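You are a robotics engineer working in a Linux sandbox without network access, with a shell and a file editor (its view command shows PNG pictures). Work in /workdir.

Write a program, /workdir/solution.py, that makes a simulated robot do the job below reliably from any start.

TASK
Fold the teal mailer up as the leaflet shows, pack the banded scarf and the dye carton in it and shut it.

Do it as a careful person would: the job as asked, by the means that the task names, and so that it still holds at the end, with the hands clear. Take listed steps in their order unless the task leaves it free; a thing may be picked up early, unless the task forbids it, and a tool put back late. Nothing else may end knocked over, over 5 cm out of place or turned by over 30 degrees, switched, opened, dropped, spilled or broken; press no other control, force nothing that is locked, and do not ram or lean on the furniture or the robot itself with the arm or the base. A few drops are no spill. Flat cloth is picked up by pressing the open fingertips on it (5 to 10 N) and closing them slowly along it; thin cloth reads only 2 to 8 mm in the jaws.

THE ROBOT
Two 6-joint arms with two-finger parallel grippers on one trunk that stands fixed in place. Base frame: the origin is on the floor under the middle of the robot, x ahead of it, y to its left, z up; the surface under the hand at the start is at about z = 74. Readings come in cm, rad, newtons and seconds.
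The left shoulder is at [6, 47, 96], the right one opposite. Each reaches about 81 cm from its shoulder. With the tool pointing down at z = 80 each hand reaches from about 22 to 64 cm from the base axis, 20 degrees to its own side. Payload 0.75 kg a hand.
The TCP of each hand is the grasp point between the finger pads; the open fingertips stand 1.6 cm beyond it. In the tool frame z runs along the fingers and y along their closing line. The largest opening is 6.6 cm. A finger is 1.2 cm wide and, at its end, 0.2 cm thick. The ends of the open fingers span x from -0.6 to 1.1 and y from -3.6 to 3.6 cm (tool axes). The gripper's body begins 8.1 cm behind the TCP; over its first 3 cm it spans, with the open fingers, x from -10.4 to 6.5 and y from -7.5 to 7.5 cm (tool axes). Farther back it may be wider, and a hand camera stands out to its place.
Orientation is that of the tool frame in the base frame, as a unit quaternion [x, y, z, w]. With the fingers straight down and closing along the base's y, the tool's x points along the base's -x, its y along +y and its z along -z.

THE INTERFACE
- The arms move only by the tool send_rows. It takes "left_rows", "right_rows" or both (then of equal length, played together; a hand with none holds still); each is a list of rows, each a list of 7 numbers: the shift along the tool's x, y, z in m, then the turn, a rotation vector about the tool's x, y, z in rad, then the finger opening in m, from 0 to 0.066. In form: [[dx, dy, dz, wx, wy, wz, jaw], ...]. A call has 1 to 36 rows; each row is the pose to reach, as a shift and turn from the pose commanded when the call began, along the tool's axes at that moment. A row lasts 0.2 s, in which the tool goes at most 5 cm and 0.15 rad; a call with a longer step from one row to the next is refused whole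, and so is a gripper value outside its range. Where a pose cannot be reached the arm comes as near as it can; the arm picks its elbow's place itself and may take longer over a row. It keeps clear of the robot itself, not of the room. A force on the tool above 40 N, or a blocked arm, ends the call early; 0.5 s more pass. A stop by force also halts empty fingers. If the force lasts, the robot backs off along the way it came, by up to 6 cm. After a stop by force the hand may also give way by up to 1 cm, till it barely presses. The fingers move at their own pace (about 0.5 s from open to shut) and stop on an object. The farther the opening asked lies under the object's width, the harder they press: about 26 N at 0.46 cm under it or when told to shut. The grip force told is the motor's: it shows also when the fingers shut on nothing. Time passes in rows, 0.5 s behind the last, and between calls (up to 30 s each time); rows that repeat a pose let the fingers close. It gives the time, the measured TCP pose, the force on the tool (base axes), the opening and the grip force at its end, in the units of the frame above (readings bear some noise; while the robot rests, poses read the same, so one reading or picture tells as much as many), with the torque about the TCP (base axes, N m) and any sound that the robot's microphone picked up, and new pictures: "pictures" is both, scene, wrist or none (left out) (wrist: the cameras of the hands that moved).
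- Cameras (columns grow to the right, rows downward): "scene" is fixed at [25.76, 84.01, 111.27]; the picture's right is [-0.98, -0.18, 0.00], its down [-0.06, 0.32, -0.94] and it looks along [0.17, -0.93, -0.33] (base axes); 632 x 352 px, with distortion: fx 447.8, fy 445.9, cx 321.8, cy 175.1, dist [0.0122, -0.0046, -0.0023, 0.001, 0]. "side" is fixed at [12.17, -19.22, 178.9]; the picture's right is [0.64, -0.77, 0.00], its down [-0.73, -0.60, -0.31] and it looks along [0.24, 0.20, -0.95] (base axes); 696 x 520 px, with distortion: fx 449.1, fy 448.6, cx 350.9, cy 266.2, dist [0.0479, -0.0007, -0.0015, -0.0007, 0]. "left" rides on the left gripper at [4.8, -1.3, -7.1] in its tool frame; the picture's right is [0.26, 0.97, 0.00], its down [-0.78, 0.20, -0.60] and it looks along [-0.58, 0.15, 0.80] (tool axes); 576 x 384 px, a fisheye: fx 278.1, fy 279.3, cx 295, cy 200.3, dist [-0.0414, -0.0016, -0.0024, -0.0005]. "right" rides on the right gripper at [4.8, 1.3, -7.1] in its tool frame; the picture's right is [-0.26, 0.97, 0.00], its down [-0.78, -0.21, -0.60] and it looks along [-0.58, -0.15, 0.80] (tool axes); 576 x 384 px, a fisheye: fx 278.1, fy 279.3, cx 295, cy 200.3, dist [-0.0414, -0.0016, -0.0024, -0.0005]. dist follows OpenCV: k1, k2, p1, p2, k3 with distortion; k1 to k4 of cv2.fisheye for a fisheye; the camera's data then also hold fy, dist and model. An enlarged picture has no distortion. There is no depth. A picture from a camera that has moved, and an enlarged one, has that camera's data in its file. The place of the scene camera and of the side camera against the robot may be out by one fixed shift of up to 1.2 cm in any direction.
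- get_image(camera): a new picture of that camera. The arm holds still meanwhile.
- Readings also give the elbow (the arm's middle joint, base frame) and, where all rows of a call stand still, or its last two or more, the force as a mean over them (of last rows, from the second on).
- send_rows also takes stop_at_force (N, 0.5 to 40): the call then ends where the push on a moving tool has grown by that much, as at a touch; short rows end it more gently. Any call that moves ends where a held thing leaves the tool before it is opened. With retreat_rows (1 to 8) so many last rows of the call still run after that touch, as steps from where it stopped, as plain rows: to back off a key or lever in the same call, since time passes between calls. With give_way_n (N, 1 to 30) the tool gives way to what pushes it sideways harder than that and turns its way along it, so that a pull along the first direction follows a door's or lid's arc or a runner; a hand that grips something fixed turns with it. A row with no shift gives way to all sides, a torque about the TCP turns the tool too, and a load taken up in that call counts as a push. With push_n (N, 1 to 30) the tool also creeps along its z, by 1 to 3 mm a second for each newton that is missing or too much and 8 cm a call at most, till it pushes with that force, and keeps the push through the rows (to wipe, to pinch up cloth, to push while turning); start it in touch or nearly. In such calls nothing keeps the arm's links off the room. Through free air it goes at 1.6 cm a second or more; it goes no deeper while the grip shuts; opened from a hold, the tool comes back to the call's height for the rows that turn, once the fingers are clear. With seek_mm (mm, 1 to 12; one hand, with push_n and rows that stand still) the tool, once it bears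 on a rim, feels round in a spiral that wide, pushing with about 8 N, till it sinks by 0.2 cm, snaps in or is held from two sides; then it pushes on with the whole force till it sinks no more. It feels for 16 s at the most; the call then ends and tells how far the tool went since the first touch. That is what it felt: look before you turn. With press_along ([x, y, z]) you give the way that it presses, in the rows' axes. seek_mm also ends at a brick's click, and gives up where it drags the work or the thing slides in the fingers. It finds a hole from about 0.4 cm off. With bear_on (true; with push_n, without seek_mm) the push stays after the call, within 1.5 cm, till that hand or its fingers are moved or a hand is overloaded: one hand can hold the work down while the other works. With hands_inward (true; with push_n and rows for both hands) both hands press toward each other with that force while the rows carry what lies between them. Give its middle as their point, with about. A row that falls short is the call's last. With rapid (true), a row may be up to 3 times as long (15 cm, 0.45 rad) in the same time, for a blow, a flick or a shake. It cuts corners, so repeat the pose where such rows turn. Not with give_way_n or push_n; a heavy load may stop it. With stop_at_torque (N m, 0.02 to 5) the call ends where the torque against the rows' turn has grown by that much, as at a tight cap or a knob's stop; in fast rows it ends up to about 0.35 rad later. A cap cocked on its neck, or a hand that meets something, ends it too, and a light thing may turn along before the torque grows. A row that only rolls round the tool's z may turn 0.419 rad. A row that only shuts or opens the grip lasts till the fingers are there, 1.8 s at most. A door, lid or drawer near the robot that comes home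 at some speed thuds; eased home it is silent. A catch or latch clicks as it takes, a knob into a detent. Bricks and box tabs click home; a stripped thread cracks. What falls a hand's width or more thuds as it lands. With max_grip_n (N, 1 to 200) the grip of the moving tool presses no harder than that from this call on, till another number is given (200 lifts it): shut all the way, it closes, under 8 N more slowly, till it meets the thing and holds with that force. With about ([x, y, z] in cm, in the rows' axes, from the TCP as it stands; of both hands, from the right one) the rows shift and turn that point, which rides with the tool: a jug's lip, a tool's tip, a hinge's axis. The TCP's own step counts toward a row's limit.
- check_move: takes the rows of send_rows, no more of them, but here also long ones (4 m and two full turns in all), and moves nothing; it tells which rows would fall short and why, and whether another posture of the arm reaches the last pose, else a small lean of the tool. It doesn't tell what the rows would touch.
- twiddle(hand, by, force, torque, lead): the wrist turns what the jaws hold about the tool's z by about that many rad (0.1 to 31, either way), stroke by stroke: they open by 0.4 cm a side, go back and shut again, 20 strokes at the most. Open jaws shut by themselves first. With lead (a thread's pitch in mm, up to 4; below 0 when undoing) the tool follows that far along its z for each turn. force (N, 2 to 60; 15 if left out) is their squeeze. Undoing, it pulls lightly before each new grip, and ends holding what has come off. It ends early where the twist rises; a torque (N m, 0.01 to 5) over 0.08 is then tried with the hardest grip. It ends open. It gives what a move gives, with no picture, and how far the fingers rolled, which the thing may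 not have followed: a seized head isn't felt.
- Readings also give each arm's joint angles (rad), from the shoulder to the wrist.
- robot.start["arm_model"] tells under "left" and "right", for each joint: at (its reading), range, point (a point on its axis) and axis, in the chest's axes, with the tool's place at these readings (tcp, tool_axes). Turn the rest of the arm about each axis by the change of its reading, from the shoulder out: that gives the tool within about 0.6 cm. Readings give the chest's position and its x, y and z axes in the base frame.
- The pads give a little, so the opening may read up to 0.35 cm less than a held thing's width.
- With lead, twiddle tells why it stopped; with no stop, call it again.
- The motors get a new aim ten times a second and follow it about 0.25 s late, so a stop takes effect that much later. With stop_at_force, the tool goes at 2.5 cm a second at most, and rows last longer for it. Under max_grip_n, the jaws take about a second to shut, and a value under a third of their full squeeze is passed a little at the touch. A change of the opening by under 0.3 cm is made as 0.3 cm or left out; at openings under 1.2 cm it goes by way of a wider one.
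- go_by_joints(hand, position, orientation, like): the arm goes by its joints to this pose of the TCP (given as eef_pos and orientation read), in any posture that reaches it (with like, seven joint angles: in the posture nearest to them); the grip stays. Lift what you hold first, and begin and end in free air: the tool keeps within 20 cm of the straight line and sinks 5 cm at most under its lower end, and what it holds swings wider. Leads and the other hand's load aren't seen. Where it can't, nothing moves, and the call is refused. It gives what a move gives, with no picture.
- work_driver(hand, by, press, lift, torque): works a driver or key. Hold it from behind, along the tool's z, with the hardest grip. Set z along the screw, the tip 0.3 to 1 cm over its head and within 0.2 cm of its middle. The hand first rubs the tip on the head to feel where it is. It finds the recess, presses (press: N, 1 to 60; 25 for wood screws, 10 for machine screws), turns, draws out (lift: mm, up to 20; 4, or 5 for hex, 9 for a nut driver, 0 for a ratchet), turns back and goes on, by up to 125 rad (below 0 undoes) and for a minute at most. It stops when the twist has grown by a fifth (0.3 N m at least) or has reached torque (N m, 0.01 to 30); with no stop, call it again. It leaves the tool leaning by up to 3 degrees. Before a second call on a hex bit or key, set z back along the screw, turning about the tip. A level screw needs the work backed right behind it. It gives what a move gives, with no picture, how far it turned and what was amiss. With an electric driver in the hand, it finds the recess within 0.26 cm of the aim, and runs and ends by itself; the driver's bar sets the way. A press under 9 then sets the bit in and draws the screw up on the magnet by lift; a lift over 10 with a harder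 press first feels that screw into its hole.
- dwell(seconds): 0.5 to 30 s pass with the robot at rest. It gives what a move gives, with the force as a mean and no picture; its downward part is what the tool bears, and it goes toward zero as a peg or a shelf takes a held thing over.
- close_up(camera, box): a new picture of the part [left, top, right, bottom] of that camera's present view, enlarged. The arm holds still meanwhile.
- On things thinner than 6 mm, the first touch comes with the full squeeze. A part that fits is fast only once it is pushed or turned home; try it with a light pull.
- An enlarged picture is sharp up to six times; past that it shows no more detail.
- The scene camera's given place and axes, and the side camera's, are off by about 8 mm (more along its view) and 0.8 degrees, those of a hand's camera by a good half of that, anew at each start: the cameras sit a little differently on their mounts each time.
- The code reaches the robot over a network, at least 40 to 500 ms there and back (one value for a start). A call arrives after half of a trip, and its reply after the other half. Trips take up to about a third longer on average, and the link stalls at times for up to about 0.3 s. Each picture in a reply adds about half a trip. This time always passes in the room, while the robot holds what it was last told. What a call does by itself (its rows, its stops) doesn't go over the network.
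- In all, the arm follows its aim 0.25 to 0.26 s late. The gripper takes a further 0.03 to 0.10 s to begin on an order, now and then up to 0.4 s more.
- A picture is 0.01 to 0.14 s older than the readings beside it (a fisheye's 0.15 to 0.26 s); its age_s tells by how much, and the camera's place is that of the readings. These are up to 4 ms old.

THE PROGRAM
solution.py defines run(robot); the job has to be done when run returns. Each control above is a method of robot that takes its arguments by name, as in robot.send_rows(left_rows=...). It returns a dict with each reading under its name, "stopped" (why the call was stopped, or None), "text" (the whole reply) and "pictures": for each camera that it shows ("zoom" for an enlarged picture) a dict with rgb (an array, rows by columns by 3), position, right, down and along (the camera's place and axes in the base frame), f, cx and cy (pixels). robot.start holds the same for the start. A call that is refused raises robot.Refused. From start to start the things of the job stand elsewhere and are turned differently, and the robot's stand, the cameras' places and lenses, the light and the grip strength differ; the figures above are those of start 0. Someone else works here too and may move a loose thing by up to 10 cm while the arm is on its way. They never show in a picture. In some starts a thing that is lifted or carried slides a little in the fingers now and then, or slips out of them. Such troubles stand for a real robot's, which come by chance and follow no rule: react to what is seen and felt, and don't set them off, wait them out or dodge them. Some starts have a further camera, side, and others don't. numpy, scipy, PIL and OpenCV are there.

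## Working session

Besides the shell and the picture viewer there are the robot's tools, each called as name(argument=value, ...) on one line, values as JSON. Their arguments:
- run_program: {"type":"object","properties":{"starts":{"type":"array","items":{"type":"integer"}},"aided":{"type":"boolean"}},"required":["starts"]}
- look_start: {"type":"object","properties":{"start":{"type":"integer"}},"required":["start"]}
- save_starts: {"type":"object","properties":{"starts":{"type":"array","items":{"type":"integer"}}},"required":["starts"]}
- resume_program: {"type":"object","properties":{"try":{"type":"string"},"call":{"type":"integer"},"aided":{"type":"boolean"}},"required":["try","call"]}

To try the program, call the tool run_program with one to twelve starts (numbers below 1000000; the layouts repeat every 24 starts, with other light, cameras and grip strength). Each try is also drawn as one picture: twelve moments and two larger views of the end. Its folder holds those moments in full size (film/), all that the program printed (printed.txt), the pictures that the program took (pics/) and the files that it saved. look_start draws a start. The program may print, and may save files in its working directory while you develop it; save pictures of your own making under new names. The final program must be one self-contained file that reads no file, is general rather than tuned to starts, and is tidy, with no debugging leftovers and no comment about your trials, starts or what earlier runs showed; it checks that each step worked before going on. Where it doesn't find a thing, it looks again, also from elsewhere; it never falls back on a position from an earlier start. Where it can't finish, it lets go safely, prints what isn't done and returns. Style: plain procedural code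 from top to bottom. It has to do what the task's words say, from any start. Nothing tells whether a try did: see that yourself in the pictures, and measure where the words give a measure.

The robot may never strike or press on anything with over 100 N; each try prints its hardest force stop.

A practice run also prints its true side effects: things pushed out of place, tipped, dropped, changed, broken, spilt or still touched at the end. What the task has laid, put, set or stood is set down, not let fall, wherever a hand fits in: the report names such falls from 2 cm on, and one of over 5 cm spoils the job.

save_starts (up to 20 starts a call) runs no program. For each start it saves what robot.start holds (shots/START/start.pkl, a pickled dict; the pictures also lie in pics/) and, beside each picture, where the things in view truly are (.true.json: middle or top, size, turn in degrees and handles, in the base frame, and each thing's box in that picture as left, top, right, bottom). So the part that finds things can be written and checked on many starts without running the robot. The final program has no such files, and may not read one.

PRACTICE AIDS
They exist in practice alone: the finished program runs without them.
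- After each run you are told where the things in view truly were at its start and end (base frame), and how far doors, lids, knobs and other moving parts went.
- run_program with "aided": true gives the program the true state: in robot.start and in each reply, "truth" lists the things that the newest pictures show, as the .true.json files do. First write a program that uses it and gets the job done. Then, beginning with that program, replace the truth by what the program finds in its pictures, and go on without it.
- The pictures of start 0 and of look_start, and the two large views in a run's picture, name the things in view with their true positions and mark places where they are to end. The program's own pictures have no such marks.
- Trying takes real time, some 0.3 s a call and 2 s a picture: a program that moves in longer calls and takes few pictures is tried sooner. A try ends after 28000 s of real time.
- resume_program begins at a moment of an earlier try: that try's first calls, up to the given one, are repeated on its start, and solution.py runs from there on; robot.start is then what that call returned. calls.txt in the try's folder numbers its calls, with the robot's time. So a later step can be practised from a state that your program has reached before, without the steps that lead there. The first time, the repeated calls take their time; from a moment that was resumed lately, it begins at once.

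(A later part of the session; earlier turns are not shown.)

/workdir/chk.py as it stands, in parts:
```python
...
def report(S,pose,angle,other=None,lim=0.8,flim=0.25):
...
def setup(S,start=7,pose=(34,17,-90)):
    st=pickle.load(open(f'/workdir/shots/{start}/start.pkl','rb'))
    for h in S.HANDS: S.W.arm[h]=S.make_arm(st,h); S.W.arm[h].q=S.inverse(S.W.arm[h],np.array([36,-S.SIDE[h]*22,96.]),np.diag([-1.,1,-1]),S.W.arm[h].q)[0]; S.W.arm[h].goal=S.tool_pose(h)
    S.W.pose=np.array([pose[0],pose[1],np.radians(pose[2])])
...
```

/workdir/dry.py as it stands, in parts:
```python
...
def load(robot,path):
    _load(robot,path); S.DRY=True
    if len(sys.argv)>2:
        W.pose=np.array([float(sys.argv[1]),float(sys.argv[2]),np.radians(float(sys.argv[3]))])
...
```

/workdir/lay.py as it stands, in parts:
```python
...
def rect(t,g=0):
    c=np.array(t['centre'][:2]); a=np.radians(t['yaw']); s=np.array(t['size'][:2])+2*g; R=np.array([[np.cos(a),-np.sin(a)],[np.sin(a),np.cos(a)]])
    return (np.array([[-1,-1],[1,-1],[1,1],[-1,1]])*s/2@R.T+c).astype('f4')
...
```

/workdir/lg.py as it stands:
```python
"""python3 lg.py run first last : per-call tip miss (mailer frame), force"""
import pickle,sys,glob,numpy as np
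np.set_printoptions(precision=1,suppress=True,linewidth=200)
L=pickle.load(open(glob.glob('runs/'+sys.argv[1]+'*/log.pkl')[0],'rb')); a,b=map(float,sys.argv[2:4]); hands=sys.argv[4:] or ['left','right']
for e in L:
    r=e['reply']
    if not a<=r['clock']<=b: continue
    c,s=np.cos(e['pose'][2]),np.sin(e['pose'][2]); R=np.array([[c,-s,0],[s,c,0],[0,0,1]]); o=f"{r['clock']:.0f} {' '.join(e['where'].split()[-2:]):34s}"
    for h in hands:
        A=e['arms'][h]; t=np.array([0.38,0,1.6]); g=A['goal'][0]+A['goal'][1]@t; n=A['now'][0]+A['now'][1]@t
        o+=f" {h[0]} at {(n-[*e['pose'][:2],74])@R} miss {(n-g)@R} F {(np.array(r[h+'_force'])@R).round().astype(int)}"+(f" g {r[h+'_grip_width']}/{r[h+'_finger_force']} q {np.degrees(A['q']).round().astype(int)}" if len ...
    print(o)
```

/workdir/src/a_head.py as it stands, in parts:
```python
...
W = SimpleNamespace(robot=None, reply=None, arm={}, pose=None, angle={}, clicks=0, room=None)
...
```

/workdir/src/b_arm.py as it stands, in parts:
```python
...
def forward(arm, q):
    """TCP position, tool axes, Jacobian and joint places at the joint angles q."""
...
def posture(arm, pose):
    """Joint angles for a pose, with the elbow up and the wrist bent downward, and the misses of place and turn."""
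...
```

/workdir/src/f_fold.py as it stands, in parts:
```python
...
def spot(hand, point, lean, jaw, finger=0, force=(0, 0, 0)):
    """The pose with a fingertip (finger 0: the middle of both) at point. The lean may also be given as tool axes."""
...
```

```bash
cd /workdir; python3 lg.py 071_start15 36 60; python3 lg.py 071_start3 38 47; python3 lg.py 071_start3 222 250; grep -n -A16 "def raise_wall" src_v2/f_fold.py | cut -c1-170; grep -n "front" runs/037_start7/printed.txt | cut -c1-200 | head
```

```text
37 drag_blank:1113 fly:296            l at [-13.1   9.3   2.3] miss [-0.1  0.1 -0.1] F [3 0 3] r at [12.3 -8.6  2.3] miss [ 0.1 -0.1 -0.1] F [0 3 4]
38 stage:1138 drag_blank:1114         l at [-13.2   9.2   0.8] miss [-0.2  0.1 -0.1] F [0 0 5] r at [12.4 -8.6  0.9] miss [ 0.2 -0.1  0. ] F [1 4 3]
40 stage:1138 drag_blank:1115         l at [-13.    9.2   0.4] miss [-0.  0.  0.] F [ 2  0 21] r at [12.4 -8.5  0.5] miss [ 0.2 -0.1  0.1] F [ 0 -3 19]
43 stage:1138 drag_blank:1116         l at [-10.5  14.6   0.4] miss [ 0.1 -0.2 -0. ] F [-12  -5  18] r at [  5.5 -11.8   0.5] miss [ 0.3 -0.2  0.1] F [5 9 4]
44 stage:1138 drag_blank:1117         l at [-10.2  14.8   1.6] miss [0.3 0.  0.2] F [ 4  0 -6] r at [  5.1 -12.1   1.1] miss [-0.  -0.5 -0.3] F [ 0  0 -7]
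46 stage:1138 drag_blank:1118         l at [-10.6  14.9  10.5] miss [0.  0.2 0.1] F [-1  1 -6] r at [  5.  -11.5  10.5] miss [-0.1  0.2  0.1] F [ 0 -2 -7]
48 look:647 fly:296                   l at [-18.3   1.7  18. ] miss [-0.3 -0.2  0. ] F [10  5  0] r at [17.6 -3.9 18. ] miss [-0.  -0.1 -0. ] F [  4 -15  -2]
49 look:648 pictures:513              l at [-18.2   1.7  18. ] miss [-0.3 -0.2  0. ] F [4 1 0] r at [17.6 -3.8 18. ] miss [-0.   0.1 -0. ] F [  4 -14  -3]
53 drag_blank:1113 fly:296            l at [-20.9   3.9   2.6] miss [ 0.2 -0.   0.2] F [2 0 5] r at [17.5 -4.3  2.4] miss [ 0.  -0.1 -0. ] F [-1  4  4]
55 stage:1138 drag_blank:1114         l at [-21.2   3.8   0.9] miss [-0.1 -0.1 -0. ] F [ 0 -1  4] r at [17.5 -4.3  0.8] miss [ 0.  -0.1 -0.1] F [0 2 3]
57 stage:1138 drag_blank:1115         l at [-21.    3.8   0.3] miss [ 0.1 -0.  -0.1] F [ 2  0 18] r at [17.4 -4.1  0.5] miss [-0.1  0.   0.1] F [ 1 -2 18]
59 stage:1138 drag_blank:1116         l at [-21.3   6.    0.3] miss [-0.8 -7.5 -0.1] F [5 2 0] r at [16.2 -6.5  0.6] miss [7.  6.  0.2] F [ 2 -8  2]
39 stage:1138 drag_blank:1115         l at [-19.2  -4.3   0.3] miss [-0.1 -0.2 -0.1] F [ 1 -1 21] r at [19.6  3.9  0.3] miss [ 0.1  0.  -0.1] F [ 3  1 18]
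43 stage:1138 drag_blank:1116         l at [-11.  -13.5  -0. ] miss [-0.  -0.7 -0.4] F [-4 11  0] r at [17.3 13.7  0.4] miss [-0.2 -0.7  0. ] F [ 8 -7 18]
44 stage:1138 drag_blank:1117         l at [-11.  -13.4   1.1] miss [ 0.1 -0.6 -0.3] F [ 0  1 -6] r at [17.6 14.5  1.3] miss [ 0.   0.1 -0.1] F [ 1 -1 -7]
46 stage:1138 drag_blank:1118         l at [-10.8 -12.9  10.1] miss [ 0.2 -0.1 -0.3] F [-1 -2 -7] r at [17.4 14.6 10.6] miss [-0.1  0.2  0.2] F [ 0  0 -6]
225 look:647 fly:296                   l at [-18.   -1.2  18. ] miss [ 0.  -0.2  0. ] F [-1 -2 -8] r at [6.3 0.3 0.4] miss [-0.2  0.3  0. ] F [ 4 -2 24]
226 look:648 pictures:513              l at [-17.9  -1.1  18.2] miss [ 0.1 -0.1  0.2] F [-1 -2 -7] r at [6.3 0.3 0.4] miss [-0.2  0.3  0. ] F [ 4 -3 24]
231 raise_wall:743 fly:296             l at [-14.1  -9.2   4.6] miss [0.1 0.4 0. ] F [2 5 4] r at [6.4 0.2 0.4] miss [-0.1  0.4  0. ] F [ 3 -2 23]
233 lift_wall:1222 raise_wall:744      l at [-13.4  -9.6   3.2] miss [-0.  -0.1 -0.1] F [-2 -5  6] r at [6.4 0.2 0.4] miss [-0.1  0.4  0. ] F [ 2 -2 23]
235 lift_wall:1222 raise_wall:745      l at [ -8.1 -10.3   3.1] miss [-0.3  0.1 -0.2] F [-5 -5  5] r at [6.4 0.2 0.4] miss [-0.1  0.4  0. ] F [ 3 -2 24]
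240 lift_wall:1222 raise_wall:747      l at [-6.2 -6.6  7.6] miss [-0.3 -0.6 -0.9] F [  0   2 -15] r at [6.5 0.7 0.8] miss [-0.   0.9  0.4] F [ 1  1 21]
243 lift_wall:1222 raise_wall:748      l at [-17.8  -9.7   6.5] miss [0.  0.2 0.1] F [1 3 0] r at [6.5 0.7 0.5] miss [0.  0.8 0.1] F [ 0  3 20]
246 raise_wall:749 fly:296             l at [-19.9  -4.4  13. ] miss [ 0.1  0.3 -0. ] F [-2 -1 -6] r at [6.5 0.7 0.5] miss [0.  0.8 0.1] F [ 0  3 21]
247 raise_wall:750 let_go:679          l at [-19.9  -4.3  13.1] miss [0.1 0.3 0.1] F [-1  1 -5] r at [6.8 0.  1.3] miss [ 0.3  0.1 -0.1] F [-12  10  -7]
249 raise_wall:750 let_go:680          l at [-19.9  -4.3  13.1] miss [0.1 0.4 0.1] F [-1  1 -6] r at [ 6.6  0.  12.4] miss [0.1 0.2 0. ] F [ 1  0 -6]
5:[120] front1 gf 0.0 l:tip [-15.48  -9.55   5.87] F [ 1.27  4.92 -9.2 ] g 6.6 bw=41 fw=37 lfe=13 rfe=-1 row=1 | M [0.23 0.38 0.1 ] yaw -0 tilt 0  
6:STATE front1 clock 126.3
11:[154] front2 gf 0.1 l:tip [-0.03 -5.12 10.11] F [-0.89  0.16 -7.2 ] g 5.98 bw=41 fw=37 lbe=12 lfe=13 rfe=-1 | M [0.  0.  0.2] yaw 0 tilt 0  
12:STATE front2 clock 158.2
```

```bash
cd /workdir; cat > rm.py <<'E'
import sys,numpy as np,cv2,pickle,glob,lay,re
T=pickle.load(open('truth0.pkl','rb')); ims=[]
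for d in sys.argv[1:]:
    r=np.load(f'runs/{d}/room.npy'); t=T[int(d.split('start')[1])%24]; im=cv2.cvtColor(np.uint8(np.clip(128+r*20,0,255)*(r>0)),cv2.COLOR_GRAY2BGR)
    if 'goods board' in t: cv2.polylines(im,[np.int32(4*(lay.rect(t['goods board'])-[0,-70]))[:,::-1].copy()],True,(0,0,255))
    ims.append(im[::-1,::-1][:240,60:520])
cv2.imwrite('pics/t.png',np.hstack(ims))
E
python3 rm.py 071_start15 071_start11 070_start4
```

```text
(no output)
```

View /workdir/pics/t.png

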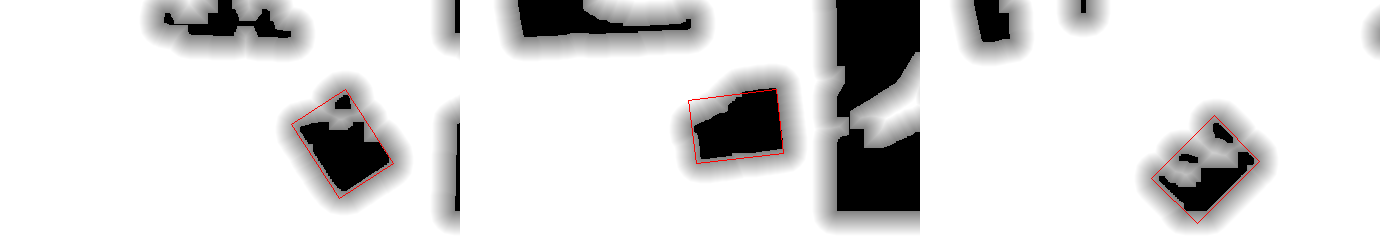

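```bash
cd /workdir; grep -n -A22 "^def front1" runs/037_start7/solution.py | cut -c1-230; cut -c1-170 runs/037_start7/printed.txt | head -8; grep -n -A16 "^def back2" runs/04[0-3]_start7/solution.py | cut -c1-260 | tail -20
```

```text
642:def front1():
643-    h='left'; n='left front ear'
644-    let_go('right',3)
645-    fly(left=[spot((-16,-6,12),(0,5,90),6.0,1)])
646-    hold('right',(6.5,-4.5),(180,24,140),0,10,above=3)
647-    L=(0,5,90)
648-    lift_edge(h,n,-8.0,5.17,L,1)
649-    play({h:[on_flap(n,a,-8.0,5.17,L,6.0,1,bear=b,gap=0) for a,b in ((22,5),(38,4))]},speed=0.5)
650-    play({h:[on_flap(n,38,-8.0,5.5,L,6.0,1,gap=0),on_flap(n,30,-8.0,6.5,L,6.0,1,gap=0)]},speed=1); W.angle[n]=12; see('ear')
651-    L=(-12,57,80)
652-    let_go('right',3)
653-    fly(left=[spot((-17,-8.3,4),(0,20,90),OPEN,1),spot((-16,-9,1.7),L,OPEN,1)])
654-    hold('right',(6.5,0),(180,30,150),0,10,above=3)
655-    play({h:[spot((-15.2,-9.3,0.5),L,OPEN,1)]},free=True,speed=0.6)
656-    play({h:[spot((-13.5,-9.5,0.42),L,OPEN,1),spot((-9.6,-10.1,0.45),L,OPEN,1)]},speed=0.7); see('under',s=1,upd=False)
657-    P=[(11,-8.3,4.7,(-12,59,85)),(25,-7.6,4.9,(-12,65,88)),(45,-7.3,5.1,(-8,70,92)),(65,-7.3,5.2,(-2,70,95)),(88,-7.3,5.2,(5,65,95))]
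658-    play({h:[on_flap('front',a,x,r,l,OPEN,1) for a,x,r,l in P]},speed=1.2,hold=3); see('up',s=1,upd=False)
659-    play({h:[on_flap('front',65,-7.3,5.2,P[3][3],OPEN,1),on_flap('front',37,-7.6,5.0,P[1][3],OPEN,1),on_flap('front',35,-17,5.0,P[1][3],OPEN,1)]},speed=1.5); W.angle['front']=40; see('front1')
660-    fly(left=[spot((-18,-6,12),(-12,50,80),OPEN,1),spot((-14,-8,13),(0,12,60),OPEN,1)])
661-    let_go('right')
662-def front2():
663-    h='left'
664-    hold('right',(18,0),(-150,27,30),OPEN,10); see('held','right')
bite 4.6
[98] ear gf 0.1 l:tip [-11.52  -7.98   3.58] F [ 8.62  5.27 -5.  ] g 5.98 bw=44 lbe=12 lfe=10 rfe=1 row=1 | M [0.  0.  0.1] yaw -0 tilt 0  
[113] under gf 0.2 l:tip [ -9.79 -10.09   0.21] F [-6.42 -4.03  5.3 ] g 6.6 bw=44 fw=1 lfe=29 rfe=1 row=1 | M [ 0.1  -0.01  0.1 ] yaw -0 tilt 0  
[117] up gf 0.2 l:tip [-7.68 -6.94  4.63] F [ -0.66   1.95 -15.7 ] g 6.6 bw=41 fw=74 lbe=12 lfe=21 rbe=1 rfe=-4 row=4 | M [0.23 0.38 0.8 ] yaw -0 tilt 4  
[120] front1 gf 0.0 l:tip [-15.48  -9.55   5.87] F [ 1.27  4.92 -9.2 ] g 6.6 bw=41 fw=37 lfe=13 rfe=-1 row=1 | M [0.23 0.38 0.1 ] yaw -0 tilt 0  
STATE front1 clock 126.3
[136] held gf 1.4 r:tip [17.99  0.33  0.56] F [-0.33  4.13 28.1 ] g 6.6 fw=37 lfe=13 rfe=-1 | M [-0.09  0.11  0.2 ] yaw 0 tilt 0  
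[143] f gf 0.0 l:tip [-0.36 -4.4   4.38] F [-10.89  -4.11   2.  ] g 5.98 bw=41 fw=37 lbe=12 lfe=13 rfe=-1 | M [0.  0.  0.2] yaw 0 tilt 0  
```

```bash
cd /workdir; cat > t6.py <<'E'
import feas,chk,numpy as np,itertools,sys
S=feas.S; W=S.W
wall=sys.argv[1]
for place,lean in eval(sys.argv[2]):
    o=[]
    for y in (6,14,21):
        chk.setup(S,7,(36.5,y,-90)); P=S.spot('right',(*place,0.4),lean,0); a=W.arm['right']; q,m,t=S.posture(a,P); p,R=S.forward(a,q)[:2]; w={}
        for ang in ((0,30,50,70,85) if wall=='front' else (0,45,70,85,100)):
            A=dict.fromkeys(S.PANELS,0.0); A.update({'back':45,wall:ang})
            for it in filter(None,chk.report(S,(p,R,0),A,None,lim=1.2,flim=0.5).split(', ')):
                k,v=it.split()
                if k not in('f+/base','f-/base'): w[k]=min(float(v),w.get(k,9))
        o.append(f"q2 {np.degrees(q[1]):.0f} q3 {np.degrees(q[2]):.0f} q5 {np.degrees(q[4]):.0f} t{t:.0f} {w}")
    print(place,lean,*o,sep=' | ')
E
python3 t6.py front "[((-6.5,0),(0,30,30)),((-2.5,-2),(20,38,10)),((-3,-2),(25,36,15)),((-3,-2),(35,38,25)),((-3,-1.5),(30,40,20)),((-3.5,-2.5),(30,35,10))]"
python3 t6.py back "[((-6.5,0),(60,37.5,30)),((-4.5,0.5),(50,40,25)),((-4.5,1),(45,42,30)),((-4,1),(55,44,35)),((-5,1),(50,42,10))]"
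cat > t7.py <<'E'
import feas,chk,numpy as np
S=feas.S; W=S.W
for y in (6,21):
  chk.setup(S,7,(36.5,y,-90)); a=W.arm['right']
  for place,lean in (((-6.5,4.5),(15,30,90)),((-6.5,4.5),(30,40,90)),((-6.5,-4.5),(0,26,40)),((-6.5,-4.5),(15,32,40)),((-18,0),(-30,27,150))):
    P=S.spot('right',(*place,0.4),lean,0); q,m,t=S.posture(a,P); print(y,place,lean,np.degrees(q).round(),round(t))
E
python3 t7.py
```

```text
(-6.5, 0) | (0, 30, 30) | q2 44 q3 88 q5 30 t0 {'cam/rfe': 1.0} | q2 54 q3 66 q5 37 t0 {'cam/rfe': 1.0} | q2 67 q3 41 q5 44 t3 {'cam/rfe': 0.6}
(-2.5, -2) | (20, 38, 10) | q2 44 q3 93 q5 12 t2 {'rail/front': 0.4, 'rail/rfe': 0.2, 'cam/rfe': -0.1, 'cam/front': 1.0, 'f+/front': 0.1} | q2 54 q3 72 q5 18 t0 {'rail/front': 0.3, 'rail/rfe': 0.1, 'cam/rfe': -0.1, 'cam/front': 1.0, 'f+/front': -0.1, 'f+/rfe': 0.4} | q2 67 q3 45 q5 28 t2 {'rail/front': 0.3, 'rail/rfe': -0.1, 'cam/rfe': -0.1, 'cam/front': 1.1, 'f+/front': -0.1, 'f+/rfe': 0.1}
(-3, -2) | (25, 36, 15) | q2 43 q3 92 q5 12 t2 {'cam/rfe': -0.1, 'rail/front': 0.7, 'rail/rfe': 0.6, 'cam/front': 0.9, 'f+/front': -0.1} | q2 53 q3 71 q5 19 t0 {'rail/front': 0.6, 'cam/rfe': -0.1, 'rail/rfe': 0.4, 'cam/front': 1.0, 'f+/front': -0.1} | q2 67 q3 44 q5 32 t2 {'rail/front': 0.4, 'rail/rfe': 0.2, 'cam/rfe': -0.1, 'cam/front': 1.1, 'f+/front': -0.1, 'f+/rfe': 0.2}
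(-3, -2) | (35, 38, 25) | q2 43 q3 93 q5 12 t4 {'cam/rfe': -0.1, 'cam/front': 0.1, 'rail/front': 0.5, 'rail/rfe': 0.6, 'f+/front': -0.1} | q2 53 q3 73 q5 18 t0 {'cam/rfe': -0.1, 'rail/front': 0.2, 'cam/front': 0.4, 'rail/rfe': 0.3, 'f+/front': -0.1} | q2 67 q3 44 q5 31 t1 {'cam/rfe': -0.1, 'rail/front': 0.3, 'rail/rfe': 0.1, 'cam/front': 0.3, 'f+/front': -0.1}
(-3, -1.5) | (30, 40, 20) | q2 43 q3 91 q5 12 t7 {'cam/rfe': -0.1, 'rail/front': 0.6, 'rail/rfe': 0.7, 'cam/front': 0.3, 'f+/front': -0.1} | q2 53 q3 75 q5 13 t0 {'cam/rfe': -0.1, 'rail/front': 0.1, 'rail/rfe': -0.1, 'cam/front': 0.7, 'f+/front': -0.1, 'f+/rfe': 0.2} | q2 67 q3 45 q5 29 t0 {'cam/rfe': -0.1, 'rail/front': 0.1, 'rail/rfe': -0.1, 'cam/front': 0.7, 'f+/front': -0.1, 'f+/rfe': 0.2}
(-3.5, -2.5) | (30, 35, 10) | q2 42 q3 93 q5 12 t2 {'cam/rfe': -0.1, 'rail/front': 1.0, 'rail/rfe': 0.9, 'f+/front': -0.1} | q2 52 q3 73 q5 20 t0 {'rail/front': 0.8, 'rail/rfe': 0.6, 'cam/rfe': -0.1, 'f+/front': -0.1, 'f+/rfe': 0.2} | q2 67 q3 43 q5 36 t0 {'rail/front': 0.8, 'rail/rfe': 0.5, 'cam/rfe': -0.1, 'f+/front': -0.1, 'f+/rfe': 0.2}
(-6.5, 0) | (60, 37.5, 30) | q2 42 q3 96 q5 22 t0 {} | q2 53 q3 73 q5 32 t0 {} | q2 67 q3 44 q5 43 t2 {}
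(-4.5, 0.5) | (50, 40, 25) | q2 44 q3 95 q5 15 t0 {'rail/rw': 1.0} | q2 54 q3 72 q5 24 t0 {'rail/rw': 1.0} | q2 67 q3 46 q5 33 t3 {'rail/rw': 1.0}
(-4.5, 1) | (45, 42, 30) | q2 43 q3 97 q5 12 t1 {'rail/rw': 0.5} | q2 53 q3 75 q5 18 t0 {'rail/rw': 0.3} | q2 67 q3 46 q5 31 t0 {'rail/rw': 0.3}
(-4, 1) | (55, 44, 35) | q2 45 q3 94 q5 20 t0 {} | q2 56 q3 70 q5 27 t0 {} | q2 67 q3 48 q5 28 t6 {'cam/table': 1.1, 'cam/ro': 1.1, 'cam/rfe': 0.8}
(-5, 1) | (50, 42, 10) | q2 43 q3 97 q5 15 t0 {'rail/lid': 1.2, 'rail/rw': 1.0} | q2 53 q3 74 q5 22 t0 {'rail/lid': 1.2, 'rail/rw': 1.0} | q2 67 q3 46 q5 33 t1 {'rail/rw': 1.0}
6 (-6.5, 4.5) (15, 30, 90) [48. 46. 84. 31. 26. 22.] 0
6 (-6.5, 4.5) (30, 40, 90) [49. 44. 93. 61. 12. -9.] 4
6 (-6.5, -4.5) (0, 26, 40) [ 55.  41.  93.  33.  28. -22.] 0
6 (-6.5, -4.5) (15, 32, 40) [ 57.  38. 102.  45.  13. -35.] 0
6 (-18, 0) (-30, 27, 150) [36. 40. 97. 38. 47. 69.] 0
21 (-6.5, 4.5) (15, 30, 90) [58. 67. 43. 13. 34. 52.] 8
21 (-6.5, 4.5) (30, 40, 90) [60. 65. 49. -0. 26. 60.] 0
21 (-6.5, -4.5) (0, 26, 40) [63. 66. 41. 15. 50.  6.] 0
21 (-6.5, -4.5) (15, 32, 40) [65. 59. 57. 10. 33.  9.] 0
21 (-18, 0) (-30, 27, 150) [49. 56. 63. 31. 56. 93.] 0
```

```bash
cd /workdir; ls; wc -l src/*; cat build.sh; cat src/a_head.py src/b_arm.py
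```

```text
an1.py
an10.py
an11.py
an12.py
an13.py
an2.py
an3.py
an4.py
an5.py
an6.py
an7.py
an8.py
an9.py
build.sh
cal20.pkl
chk.py
d1.py
d2.py
dry.py
exp
feas.py
fing.py
fmap.py
g1.py
geo0.py
kin.py
last.sh
lay.py
lg.py
lib0.py
map0.py
model.py
mos.py
outl.py
p1.py
p2.py
p3.py
p4.py
p5.py
pics
plan.py
poses.pkl
q6.py
rect0.py
rm.py
runs
shots
solution.py
src
src_v1
src_v2
src_v3
st0.py
start0
summ.py
t1.py
t2.py
t3.py
t4.py
t5.py
t6.py
t7.py
truth0.pkl
   81 src/a_head.py
  217 src/b_arm.py
  115 src/c_model.py
  165 src/d_cal.py
    4 src/e_track.py
  426 src/f_fold.py
  134 src/g_stage.py
   47 src/h_pack.py
   84 src/w_run.py
   80 src/x_dev.py
 1353 total
#!/bin/bash
# usage: build.sh exp.py
cd /workdir; cat src/[a-w]_*.py src/x_dev.py $1 > solution.py; python3 -c "import ast;ast.parse(open('solution.py').read())"
"""Folds a roll-end tuck-top mailer, packs a scarf and a dye carton in it and shuts it. Lengths are in cm."""
import re
from collections import namedtuple
from types import SimpleNamespace

import cv2
import numpy as np
from scipy.ndimage import map_coordinates
from scipy.optimize import least_squares, lsq_linear
from scipy.spatial.transform import Rotation

HANDS = ("left", "right")
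SIDE = {"left": -1, "right": 1}
OTHER = {"left": "right", "right": "left"}
TABLE = 74.0
UP = np.array([0.0, 0.0, 1.0])
OPEN = 6.6
SETTING = 10.0      # seconds for which a fold is held, so that the crease sets
UPRIGHT = 85.0      # degrees from which a wall counts as upright

# What the program knows: the arms, the mailer's pose (x, y, yaw) and crease angles, and the free room on the table.
W = SimpleNamespace(robot=None, reply=None, arm={}, pose=None, angle={}, clicks=0, room=None)


# ---------------------------------------------------------------- geometry

def unit(v):
    v = np.asarray(v, float)
    return v / np.linalg.norm(v)


def turn(v):
    """Rotation matrix of a rotation vector."""
    a = np.sqrt(v[0] * v[0] + v[1] * v[1] + v[2] * v[2])
    if a < 1e-12:
        return np.eye(3)
    k = np.array([[0, -v[2], v[1]], [v[2], 0, -v[0]], [-v[1], v[0], 0]]) / a
    return np.eye(3) + np.sin(a) * k + (1 - np.cos(a)) * k @ k


def turn_of(matrix):
    return Rotation.from_matrix(matrix).as_rotvec()


def about(axis, degrees):
    return turn(unit(axis) * np.radians(degrees))


def project(cam, points):
    d = (np.asarray(points) - cam["position"]) @ cam["R"]
    x, y, z = d[..., 0], d[..., 1], d[..., 2]
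    k = cam.get("dist", np.zeros(5))
    if cam.get("model") == "fisheye":
        r = np.hypot(x, y) + 1e-9
        t = np.arctan2(r, z)
        t2 = np.minimum(t, 1.6) ** 2
        s = t * (1 + t2 * (k[0] + t2 * (k[1] + t2 * (k[2] + t2 * k[3])))) / r
        u, v = x * s, y * s
    else:
        z = np.maximum(z, 1e-3)
        x, y = x / z, y / z
        r2 = np.minimum(x * x + y * y, 2)
        s = 1 + r2 * (k[0] + r2 * (k[1] + r2 * k[4]))
        u = x * s + 2 * k[2] * x * y + k[3] * (r2 + 2 * x * x)
        v = y * s + k[2] * (r2 + 2 * y * y) + 2 * k[3] * x * y
    return np.stack([cam["cx"] + cam["f"] * u, cam["cy"] + cam.get("fy", cam["f"]) * v], -1)


def camera_of(picture):
    u, _, vt = np.linalg.svd(np.array([picture["right"], picture["down"], picture["along"]], float).T)
    return dict(picture, R=u @ vt, position=np.array(picture["position"], float))


def nudged(cam, d):
    return dict(cam, position=cam["position"] + d[:3], R=turn(d[3:]) @ cam["R"])


def sample(image, uv):
    return map_coordinates(image, [uv[..., 1], uv[..., 0]], order=1, mode="nearest")


# ---------------------------------------------------------------- the arms

JOINTS = [0, 1, 3, 4, 5, 6]
STIFFNESS = np.array([120.0, 115.0, 170.0, 30.0, 60.0, 8.0])
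LIMITS = np.radians([[-170, -100, 16, -150, 12, -171], [170, 67, 172, 150, 122, 130]])
LEAD = np.array([[-3, -45, -12, -1, -4, -4], [3, -5, 3, 5, 4, 4]]) / 1000

Pose = namedtuple("Pose", "p rot jaw force finger", defaults=(np.zeros(3), 0))


class Stuck(Exception):
    """The job cannot go on."""


class Blocked(Exception):
    """A move was cut short."""


def make_arm(start, hand):
    model = start["arm_model"][hand]
    chest = np.array(start["chest position"], float).round(1)
    axes = np.array(model["axis"])[JOINTS]
    pose = np.array(start[hand + "_eef_pos"]), Rotation.from_quat(start[hand + "_orientation"]).as_matrix()
    return SimpleNamespace(
        q0=np.array(model["at"])[JOINTS], point=np.array(model["point"])[JOINTS] + chest,
        axis=axes / np.linalg.norm(axes, axis=1)[:, None],
        tcp=np.array(model["tcp"]) + chest, tool=Rotation.from_matrix(np.array(model["tool_axes"]).T).as_matrix(),
        q=np.array(start[hand + "_joint angles"])[JOINTS], offset=np.zeros(6), lead=LEAD.copy(), way=np.full(6, 0.5),
        force=np.zeros(3), lost=True, jaw=start[hand + "_grip_width"], mount=None, goal=pose, command=pose)


def forward(arm, q):
    """TCP position, tool axes, Jacobian and joint places at the joint angles q."""
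    rot, shift, axes, points = np.eye(3), np.zeros(3), [], []
    for i in range(6):
        axes.append(rot @ arm.axis[i])
        points.append(rot @ arm.point[i] + shift)
        step = turn(arm.axis[i] * (q[i] - arm.q0[i]))
        shift = shift + rot @ (arm.point[i] - step @ arm.point[i])
        rot = rot @ step
    p, axes, points = rot @ arm.tcp + shift, np.array(axes), np.array(points)
    return p, rot @ arm.tool, np.vstack([np.cross(axes, p - points).T, axes.T]), points


def fingertip(jaw, finger):
    """A fingertip in the tool frame. Finger 0 is the middle of both."""
    return np.array([0.38, finger * (jaw / 2 + 0.1), 1.6])


def inverse(arm, p, rot, q, tip=np.zeros(3)):
    """Joint angles that put the tip in its place; at a joint's limit the tool's turn gives way. Also both misses."""
    q, weight = np.clip(q, *LIMITS), np.array([3.0, 3.0, 1.0])[:, None] * rot.T
    for k in range(80):
        p1, r1, jac, _ = forward(arm, q)
        miss = np.r_[p - p1 + (rot - r1) @ tip, weight @ turn_of(rot @ r1.T)]
        jac = np.vstack([jac[:3] + np.cross(jac[3:].T, r1 @ tip).T, weight @ jac[3:]])
        damping = 0.1 + 0.15 * max(0, k - 10)
        d = np.linalg.solve(jac.T @ jac + damping ** 2 * np.eye(6), jac.T @ miss)
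        if (q + d < LIMITS[0]).any() or (q + d > LIMITS[1]).any():
            d = lsq_linear(np.vstack([jac, damping * np.eye(6)]), np.r_[miss, np.zeros(6)], tuple(LIMITS - q), "bvls").x
        if np.abs(d).max() < 5e-5:
            break
        q = q + d * min(1, 0.25 / np.abs(d).max())
    return q, np.linalg.norm(miss[:3]), np.degrees(np.linalg.norm(turn_of(rot @ r1.T)))


def tool_pose(hand):
    arm = W.arm[hand]
    return forward(arm, arm.q + arm.offset)[:2]


def take_readings(reply):
    W.reply = reply
    W.clicks += sum(line.count("click") for line in reply["text"].split("\n") if line.startswith("heard"))
    for hand, arm in W.arm.items():
        arm.q = np.array(reply[hand + "_joint angles"])[JOINTS]


def densify(arm, path, speed, spin):
    """Poses one row apart, from the arm's last goal through the path. The working fingertip goes straight."""
    rows, last = [], Pose(*arm.goal, arm.jaw, arm.force)
    for pose in path:
        start, end = (k.p + k.rot @ fingertip(k.jaw, pose.finger) for k in (last, pose))
        w, extra = turn_of(pose.rot @ last.rot.T), pose.force - last.force
        n = int(np.ceil(max(1, np.linalg.norm([pose.p - last.p, end - start, extra / 4], axis=1).max() / speed,
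                            np.linalg.norm(w) / spin)))
        for t in np.arange(1, n + 1) / n:
            rot, jaw = turn(w * t) @ last.rot, last.jaw + (pose.jaw - last.jaw) * t
            rows.append(Pose(start + (end - start) * t - rot @ fingertip(jaw, pose.finger), rot, jaw,
                             last.force + extra * t, pose.finger))
        last = pose
    return rows


def joint_loads(jac):
    """How hard the arm's weight bears on each joint, against a middling reach."""
    return np.array([1, (25 + abs(jac[2, 1])) / 75, (15 + abs(jac[2, 2])) / 45, 1, 1, 1])


def motor_aim(arm, q, way, force):
    """The pose to command so that the soft joints, which trail by sag and friction, stand at q and exert the force."""
    jac = forward(arm, q)[2]
    lead = (arm.lead[0] * (1 - way) + arm.lead[1] * way) * joint_loads(jac)
    return forward(arm, q - arm.offset + lead + jac[:3].T @ force / 100 / STIFFNESS)[:2]


def motor_rows(arm, rows):
    """For each pose: what to command, the jaw, and the goal, force, joints and joint ways that this stands for."""
    last, way, out = inverse(arm, *arm.goal, arm.q + arm.offset)[0], arm.way, []
    for p, rot, jaw, force, finger in rows:
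        q, miss, twist = inverse(arm, p, rot, last, fingertip(jaw, finger))
        if miss > 0.3 or twist > 45:
            raise Stuck("a pose is out of the arm's reach")
        last, way = q, np.clip(way + (q - last) / 0.004, 0, 1)
        out.append((motor_aim(arm, q, way, force), jaw, forward(arm, q)[:2], force, q, way))
    return out


def next_call(plans, first, count):
    """The rows of one call, from step first of the plans on, and the step that each row belongs to."""
    call, steps = {hand + "_rows": [] for hand in plans}, []
    origin = {hand: W.arm[hand].command for hand in plans}
    for k in range(first, count):
        moves = {}
        for hand, rows in plans.items():
            (p0, r0), step = W.arm[hand].command, rows[min(k, len(rows) - 1)]
            moves[hand] = p0, r0, step[0][0] - p0, turn_of(step[0][1] @ r0.T), step
        parts = int(max(max(np.linalg.norm(d) / 4.9, np.linalg.norm(w) / 0.147) for _, _, d, w, _ in moves.values())) + 1
        if len(steps) + parts > 36:
            break
        steps += [k] * parts
        for hand, (p0, r0, d, w, step) in moves.items():
            arm, (p, rot) = W.arm[hand], origin[hand]
            arm.command, arm.jaw, arm.goal, arm.force, _, arm.way = step
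            call[hand + "_rows"] += [[*(rot.T @ (p0 + d * t - p) / 100).tolist(), *turn_of(rot.T @ turn(w * t) @ r0).tolist(),
                                      float(arm.jaw) / 100] for t in np.arange(1, parts + 1) / parts]
    return call, steps


def play(paths, speed=3.0, spin=0.11, hold=0, free=False, carrying=False, **options):
    """Moves the hands along paths of true poses. In free air the miss at the end refines the motor model."""
    plans = {hand: motor_rows(W.arm[hand], densify(W.arm[hand], path, speed, spin)) for hand, path in paths.items()}
    count, first = max(len(rows) for rows in plans.values()) + hold, 0
    while first < count:
        call, steps = next_call(plans, first, count)
        take_readings(W.robot.send_rows(**call, **options))
        first, stop = steps[-1] + 1, W.reply["stopped"]
        if not stop:
            continue
        for arm in W.arm.values():
            arm.command, arm.lost = motor_aim(arm, arm.q + arm.offset, np.full(6, 0.5), np.zeros(3)), True
        if carrying or "left the tool" not in stop:
            for hand, arm in W.arm.items():
                arm.goal, arm.force, arm.way = tool_pose(hand), np.zeros(3), np.full(6, 0.5)
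            raise Blocked(stop)
        first = steps[min(int(re.search(r"row (\d+)", stop)[1]), len(steps)) - 1]
        for hand, arm in W.arm.items():
            plans.setdefault(hand, motor_rows(arm, [Pose(*arm.goal, arm.jaw, arm.force)]))
    for hand in paths if free else ():
        arm, rows = W.arm[hand], plans[hand]
        q = rows[-1][4]
        if np.linalg.norm(tool_pose(hand)[0] - arm.goal[0]) > 1.5:
            arm.lost = True
        if not arm.lost:
            miss = np.clip(q - arm.q - arm.offset, -0.015, 0.015) / joint_loads(forward(arm, q)[2])
            moved = np.abs(q - rows[max(0, len(rows) - 4)][4]) > 0.004
            arm.lead = np.clip(arm.lead + 0.4 * miss * moved * [arm.way == 0, arm.way == 1], LEAD - 0.02, LEAD + 0.02)


def anchor(hand):
    """After a stop the robot's aim is only roughly known. This sets it outright; the hand must be in free air."""
    arm = W.arm[hand]
    take_readings(W.robot.go_by_joints(hand=hand, position=arm.command[0].tolist(), like=W.reply[hand + "_joint angles"],
                                       orientation=Rotation.from_matrix(arm.command[1]).as_quat().tolist()))
    arm.lost = False


def posture(arm, pose):
    """Joint angles for a pose, with the elbow up and the wrist bent downward, and the misses of place and turn."""
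    found = []
    for twist, roll in ((0, 0), (0, -2), (1.2, -2), (-1.2, 1), (1.2, 1), (-1.2, -1)):
        found.append(inverse(arm, pose.p, pose.rot, [arm.q[0], 0.2, 1.6, twist, 1.0, roll], fingertip(pose.jaw, pose.finger)))
        if found[-1][1] < 0.05 and found[-1][2] < 0.5:
            break
    return found[np.argmin([30 * miss + twist + 2 * k for k, (_, miss, twist) in enumerate(found)])]


def flight(hand, *poses):
    """A path through the poses on which the fingertips go straight and the wrist's joints turn evenly."""
    arm, path = W.arm[hand], []
    p0, jaw0 = arm.goal[0], arm.jaw
    q = q0 = inverse(arm, *arm.goal, arm.q + arm.offset)[0]
    for pose in poses:
        q1, miss, twist = posture(arm, pose)
        if miss > 0.3 or twist > 45:
            raise Stuck("a pose is out of the arm's reach")
        p1, r1 = forward(arm, q1)[:2]
        steps = int(np.abs(q1 - q0)[3:].max() / 0.3) + 1
        for t in np.arange(1, steps) / steps:
            q = np.r_[q[:3], (q0 + (q1 - q0) * t)[3:]]
            for _ in range(8):
                p, rot, jac, _ = forward(arm, q)
                q[:3] += np.linalg.solve(jac[:3, :3].T @ jac[:3, :3] + 30 * np.eye(3), jac[:3, :3].T @ (p0 + (p1 - p0) * t - p))
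            path.append(Pose(*forward(arm, q)[:2], jaw0 + (pose.jaw - jaw0) * t))
        path.append(Pose(p1, r1, pose.jaw))
        p0, q0, q, jaw0 = p1, q1, q1, pose.jaw
    return path


def fly(**poses):
    """Moves hands through free air, each through its list of poses."""
    for hand in poses:
        if W.arm[hand].lost and tool_pose(hand)[0][2] > TABLE + 9:
            anchor(hand)
    play({hand: flight(hand, *stops) for hand, stops in poses.items()}, speed=4.0, spin=0.13, free=True)
```

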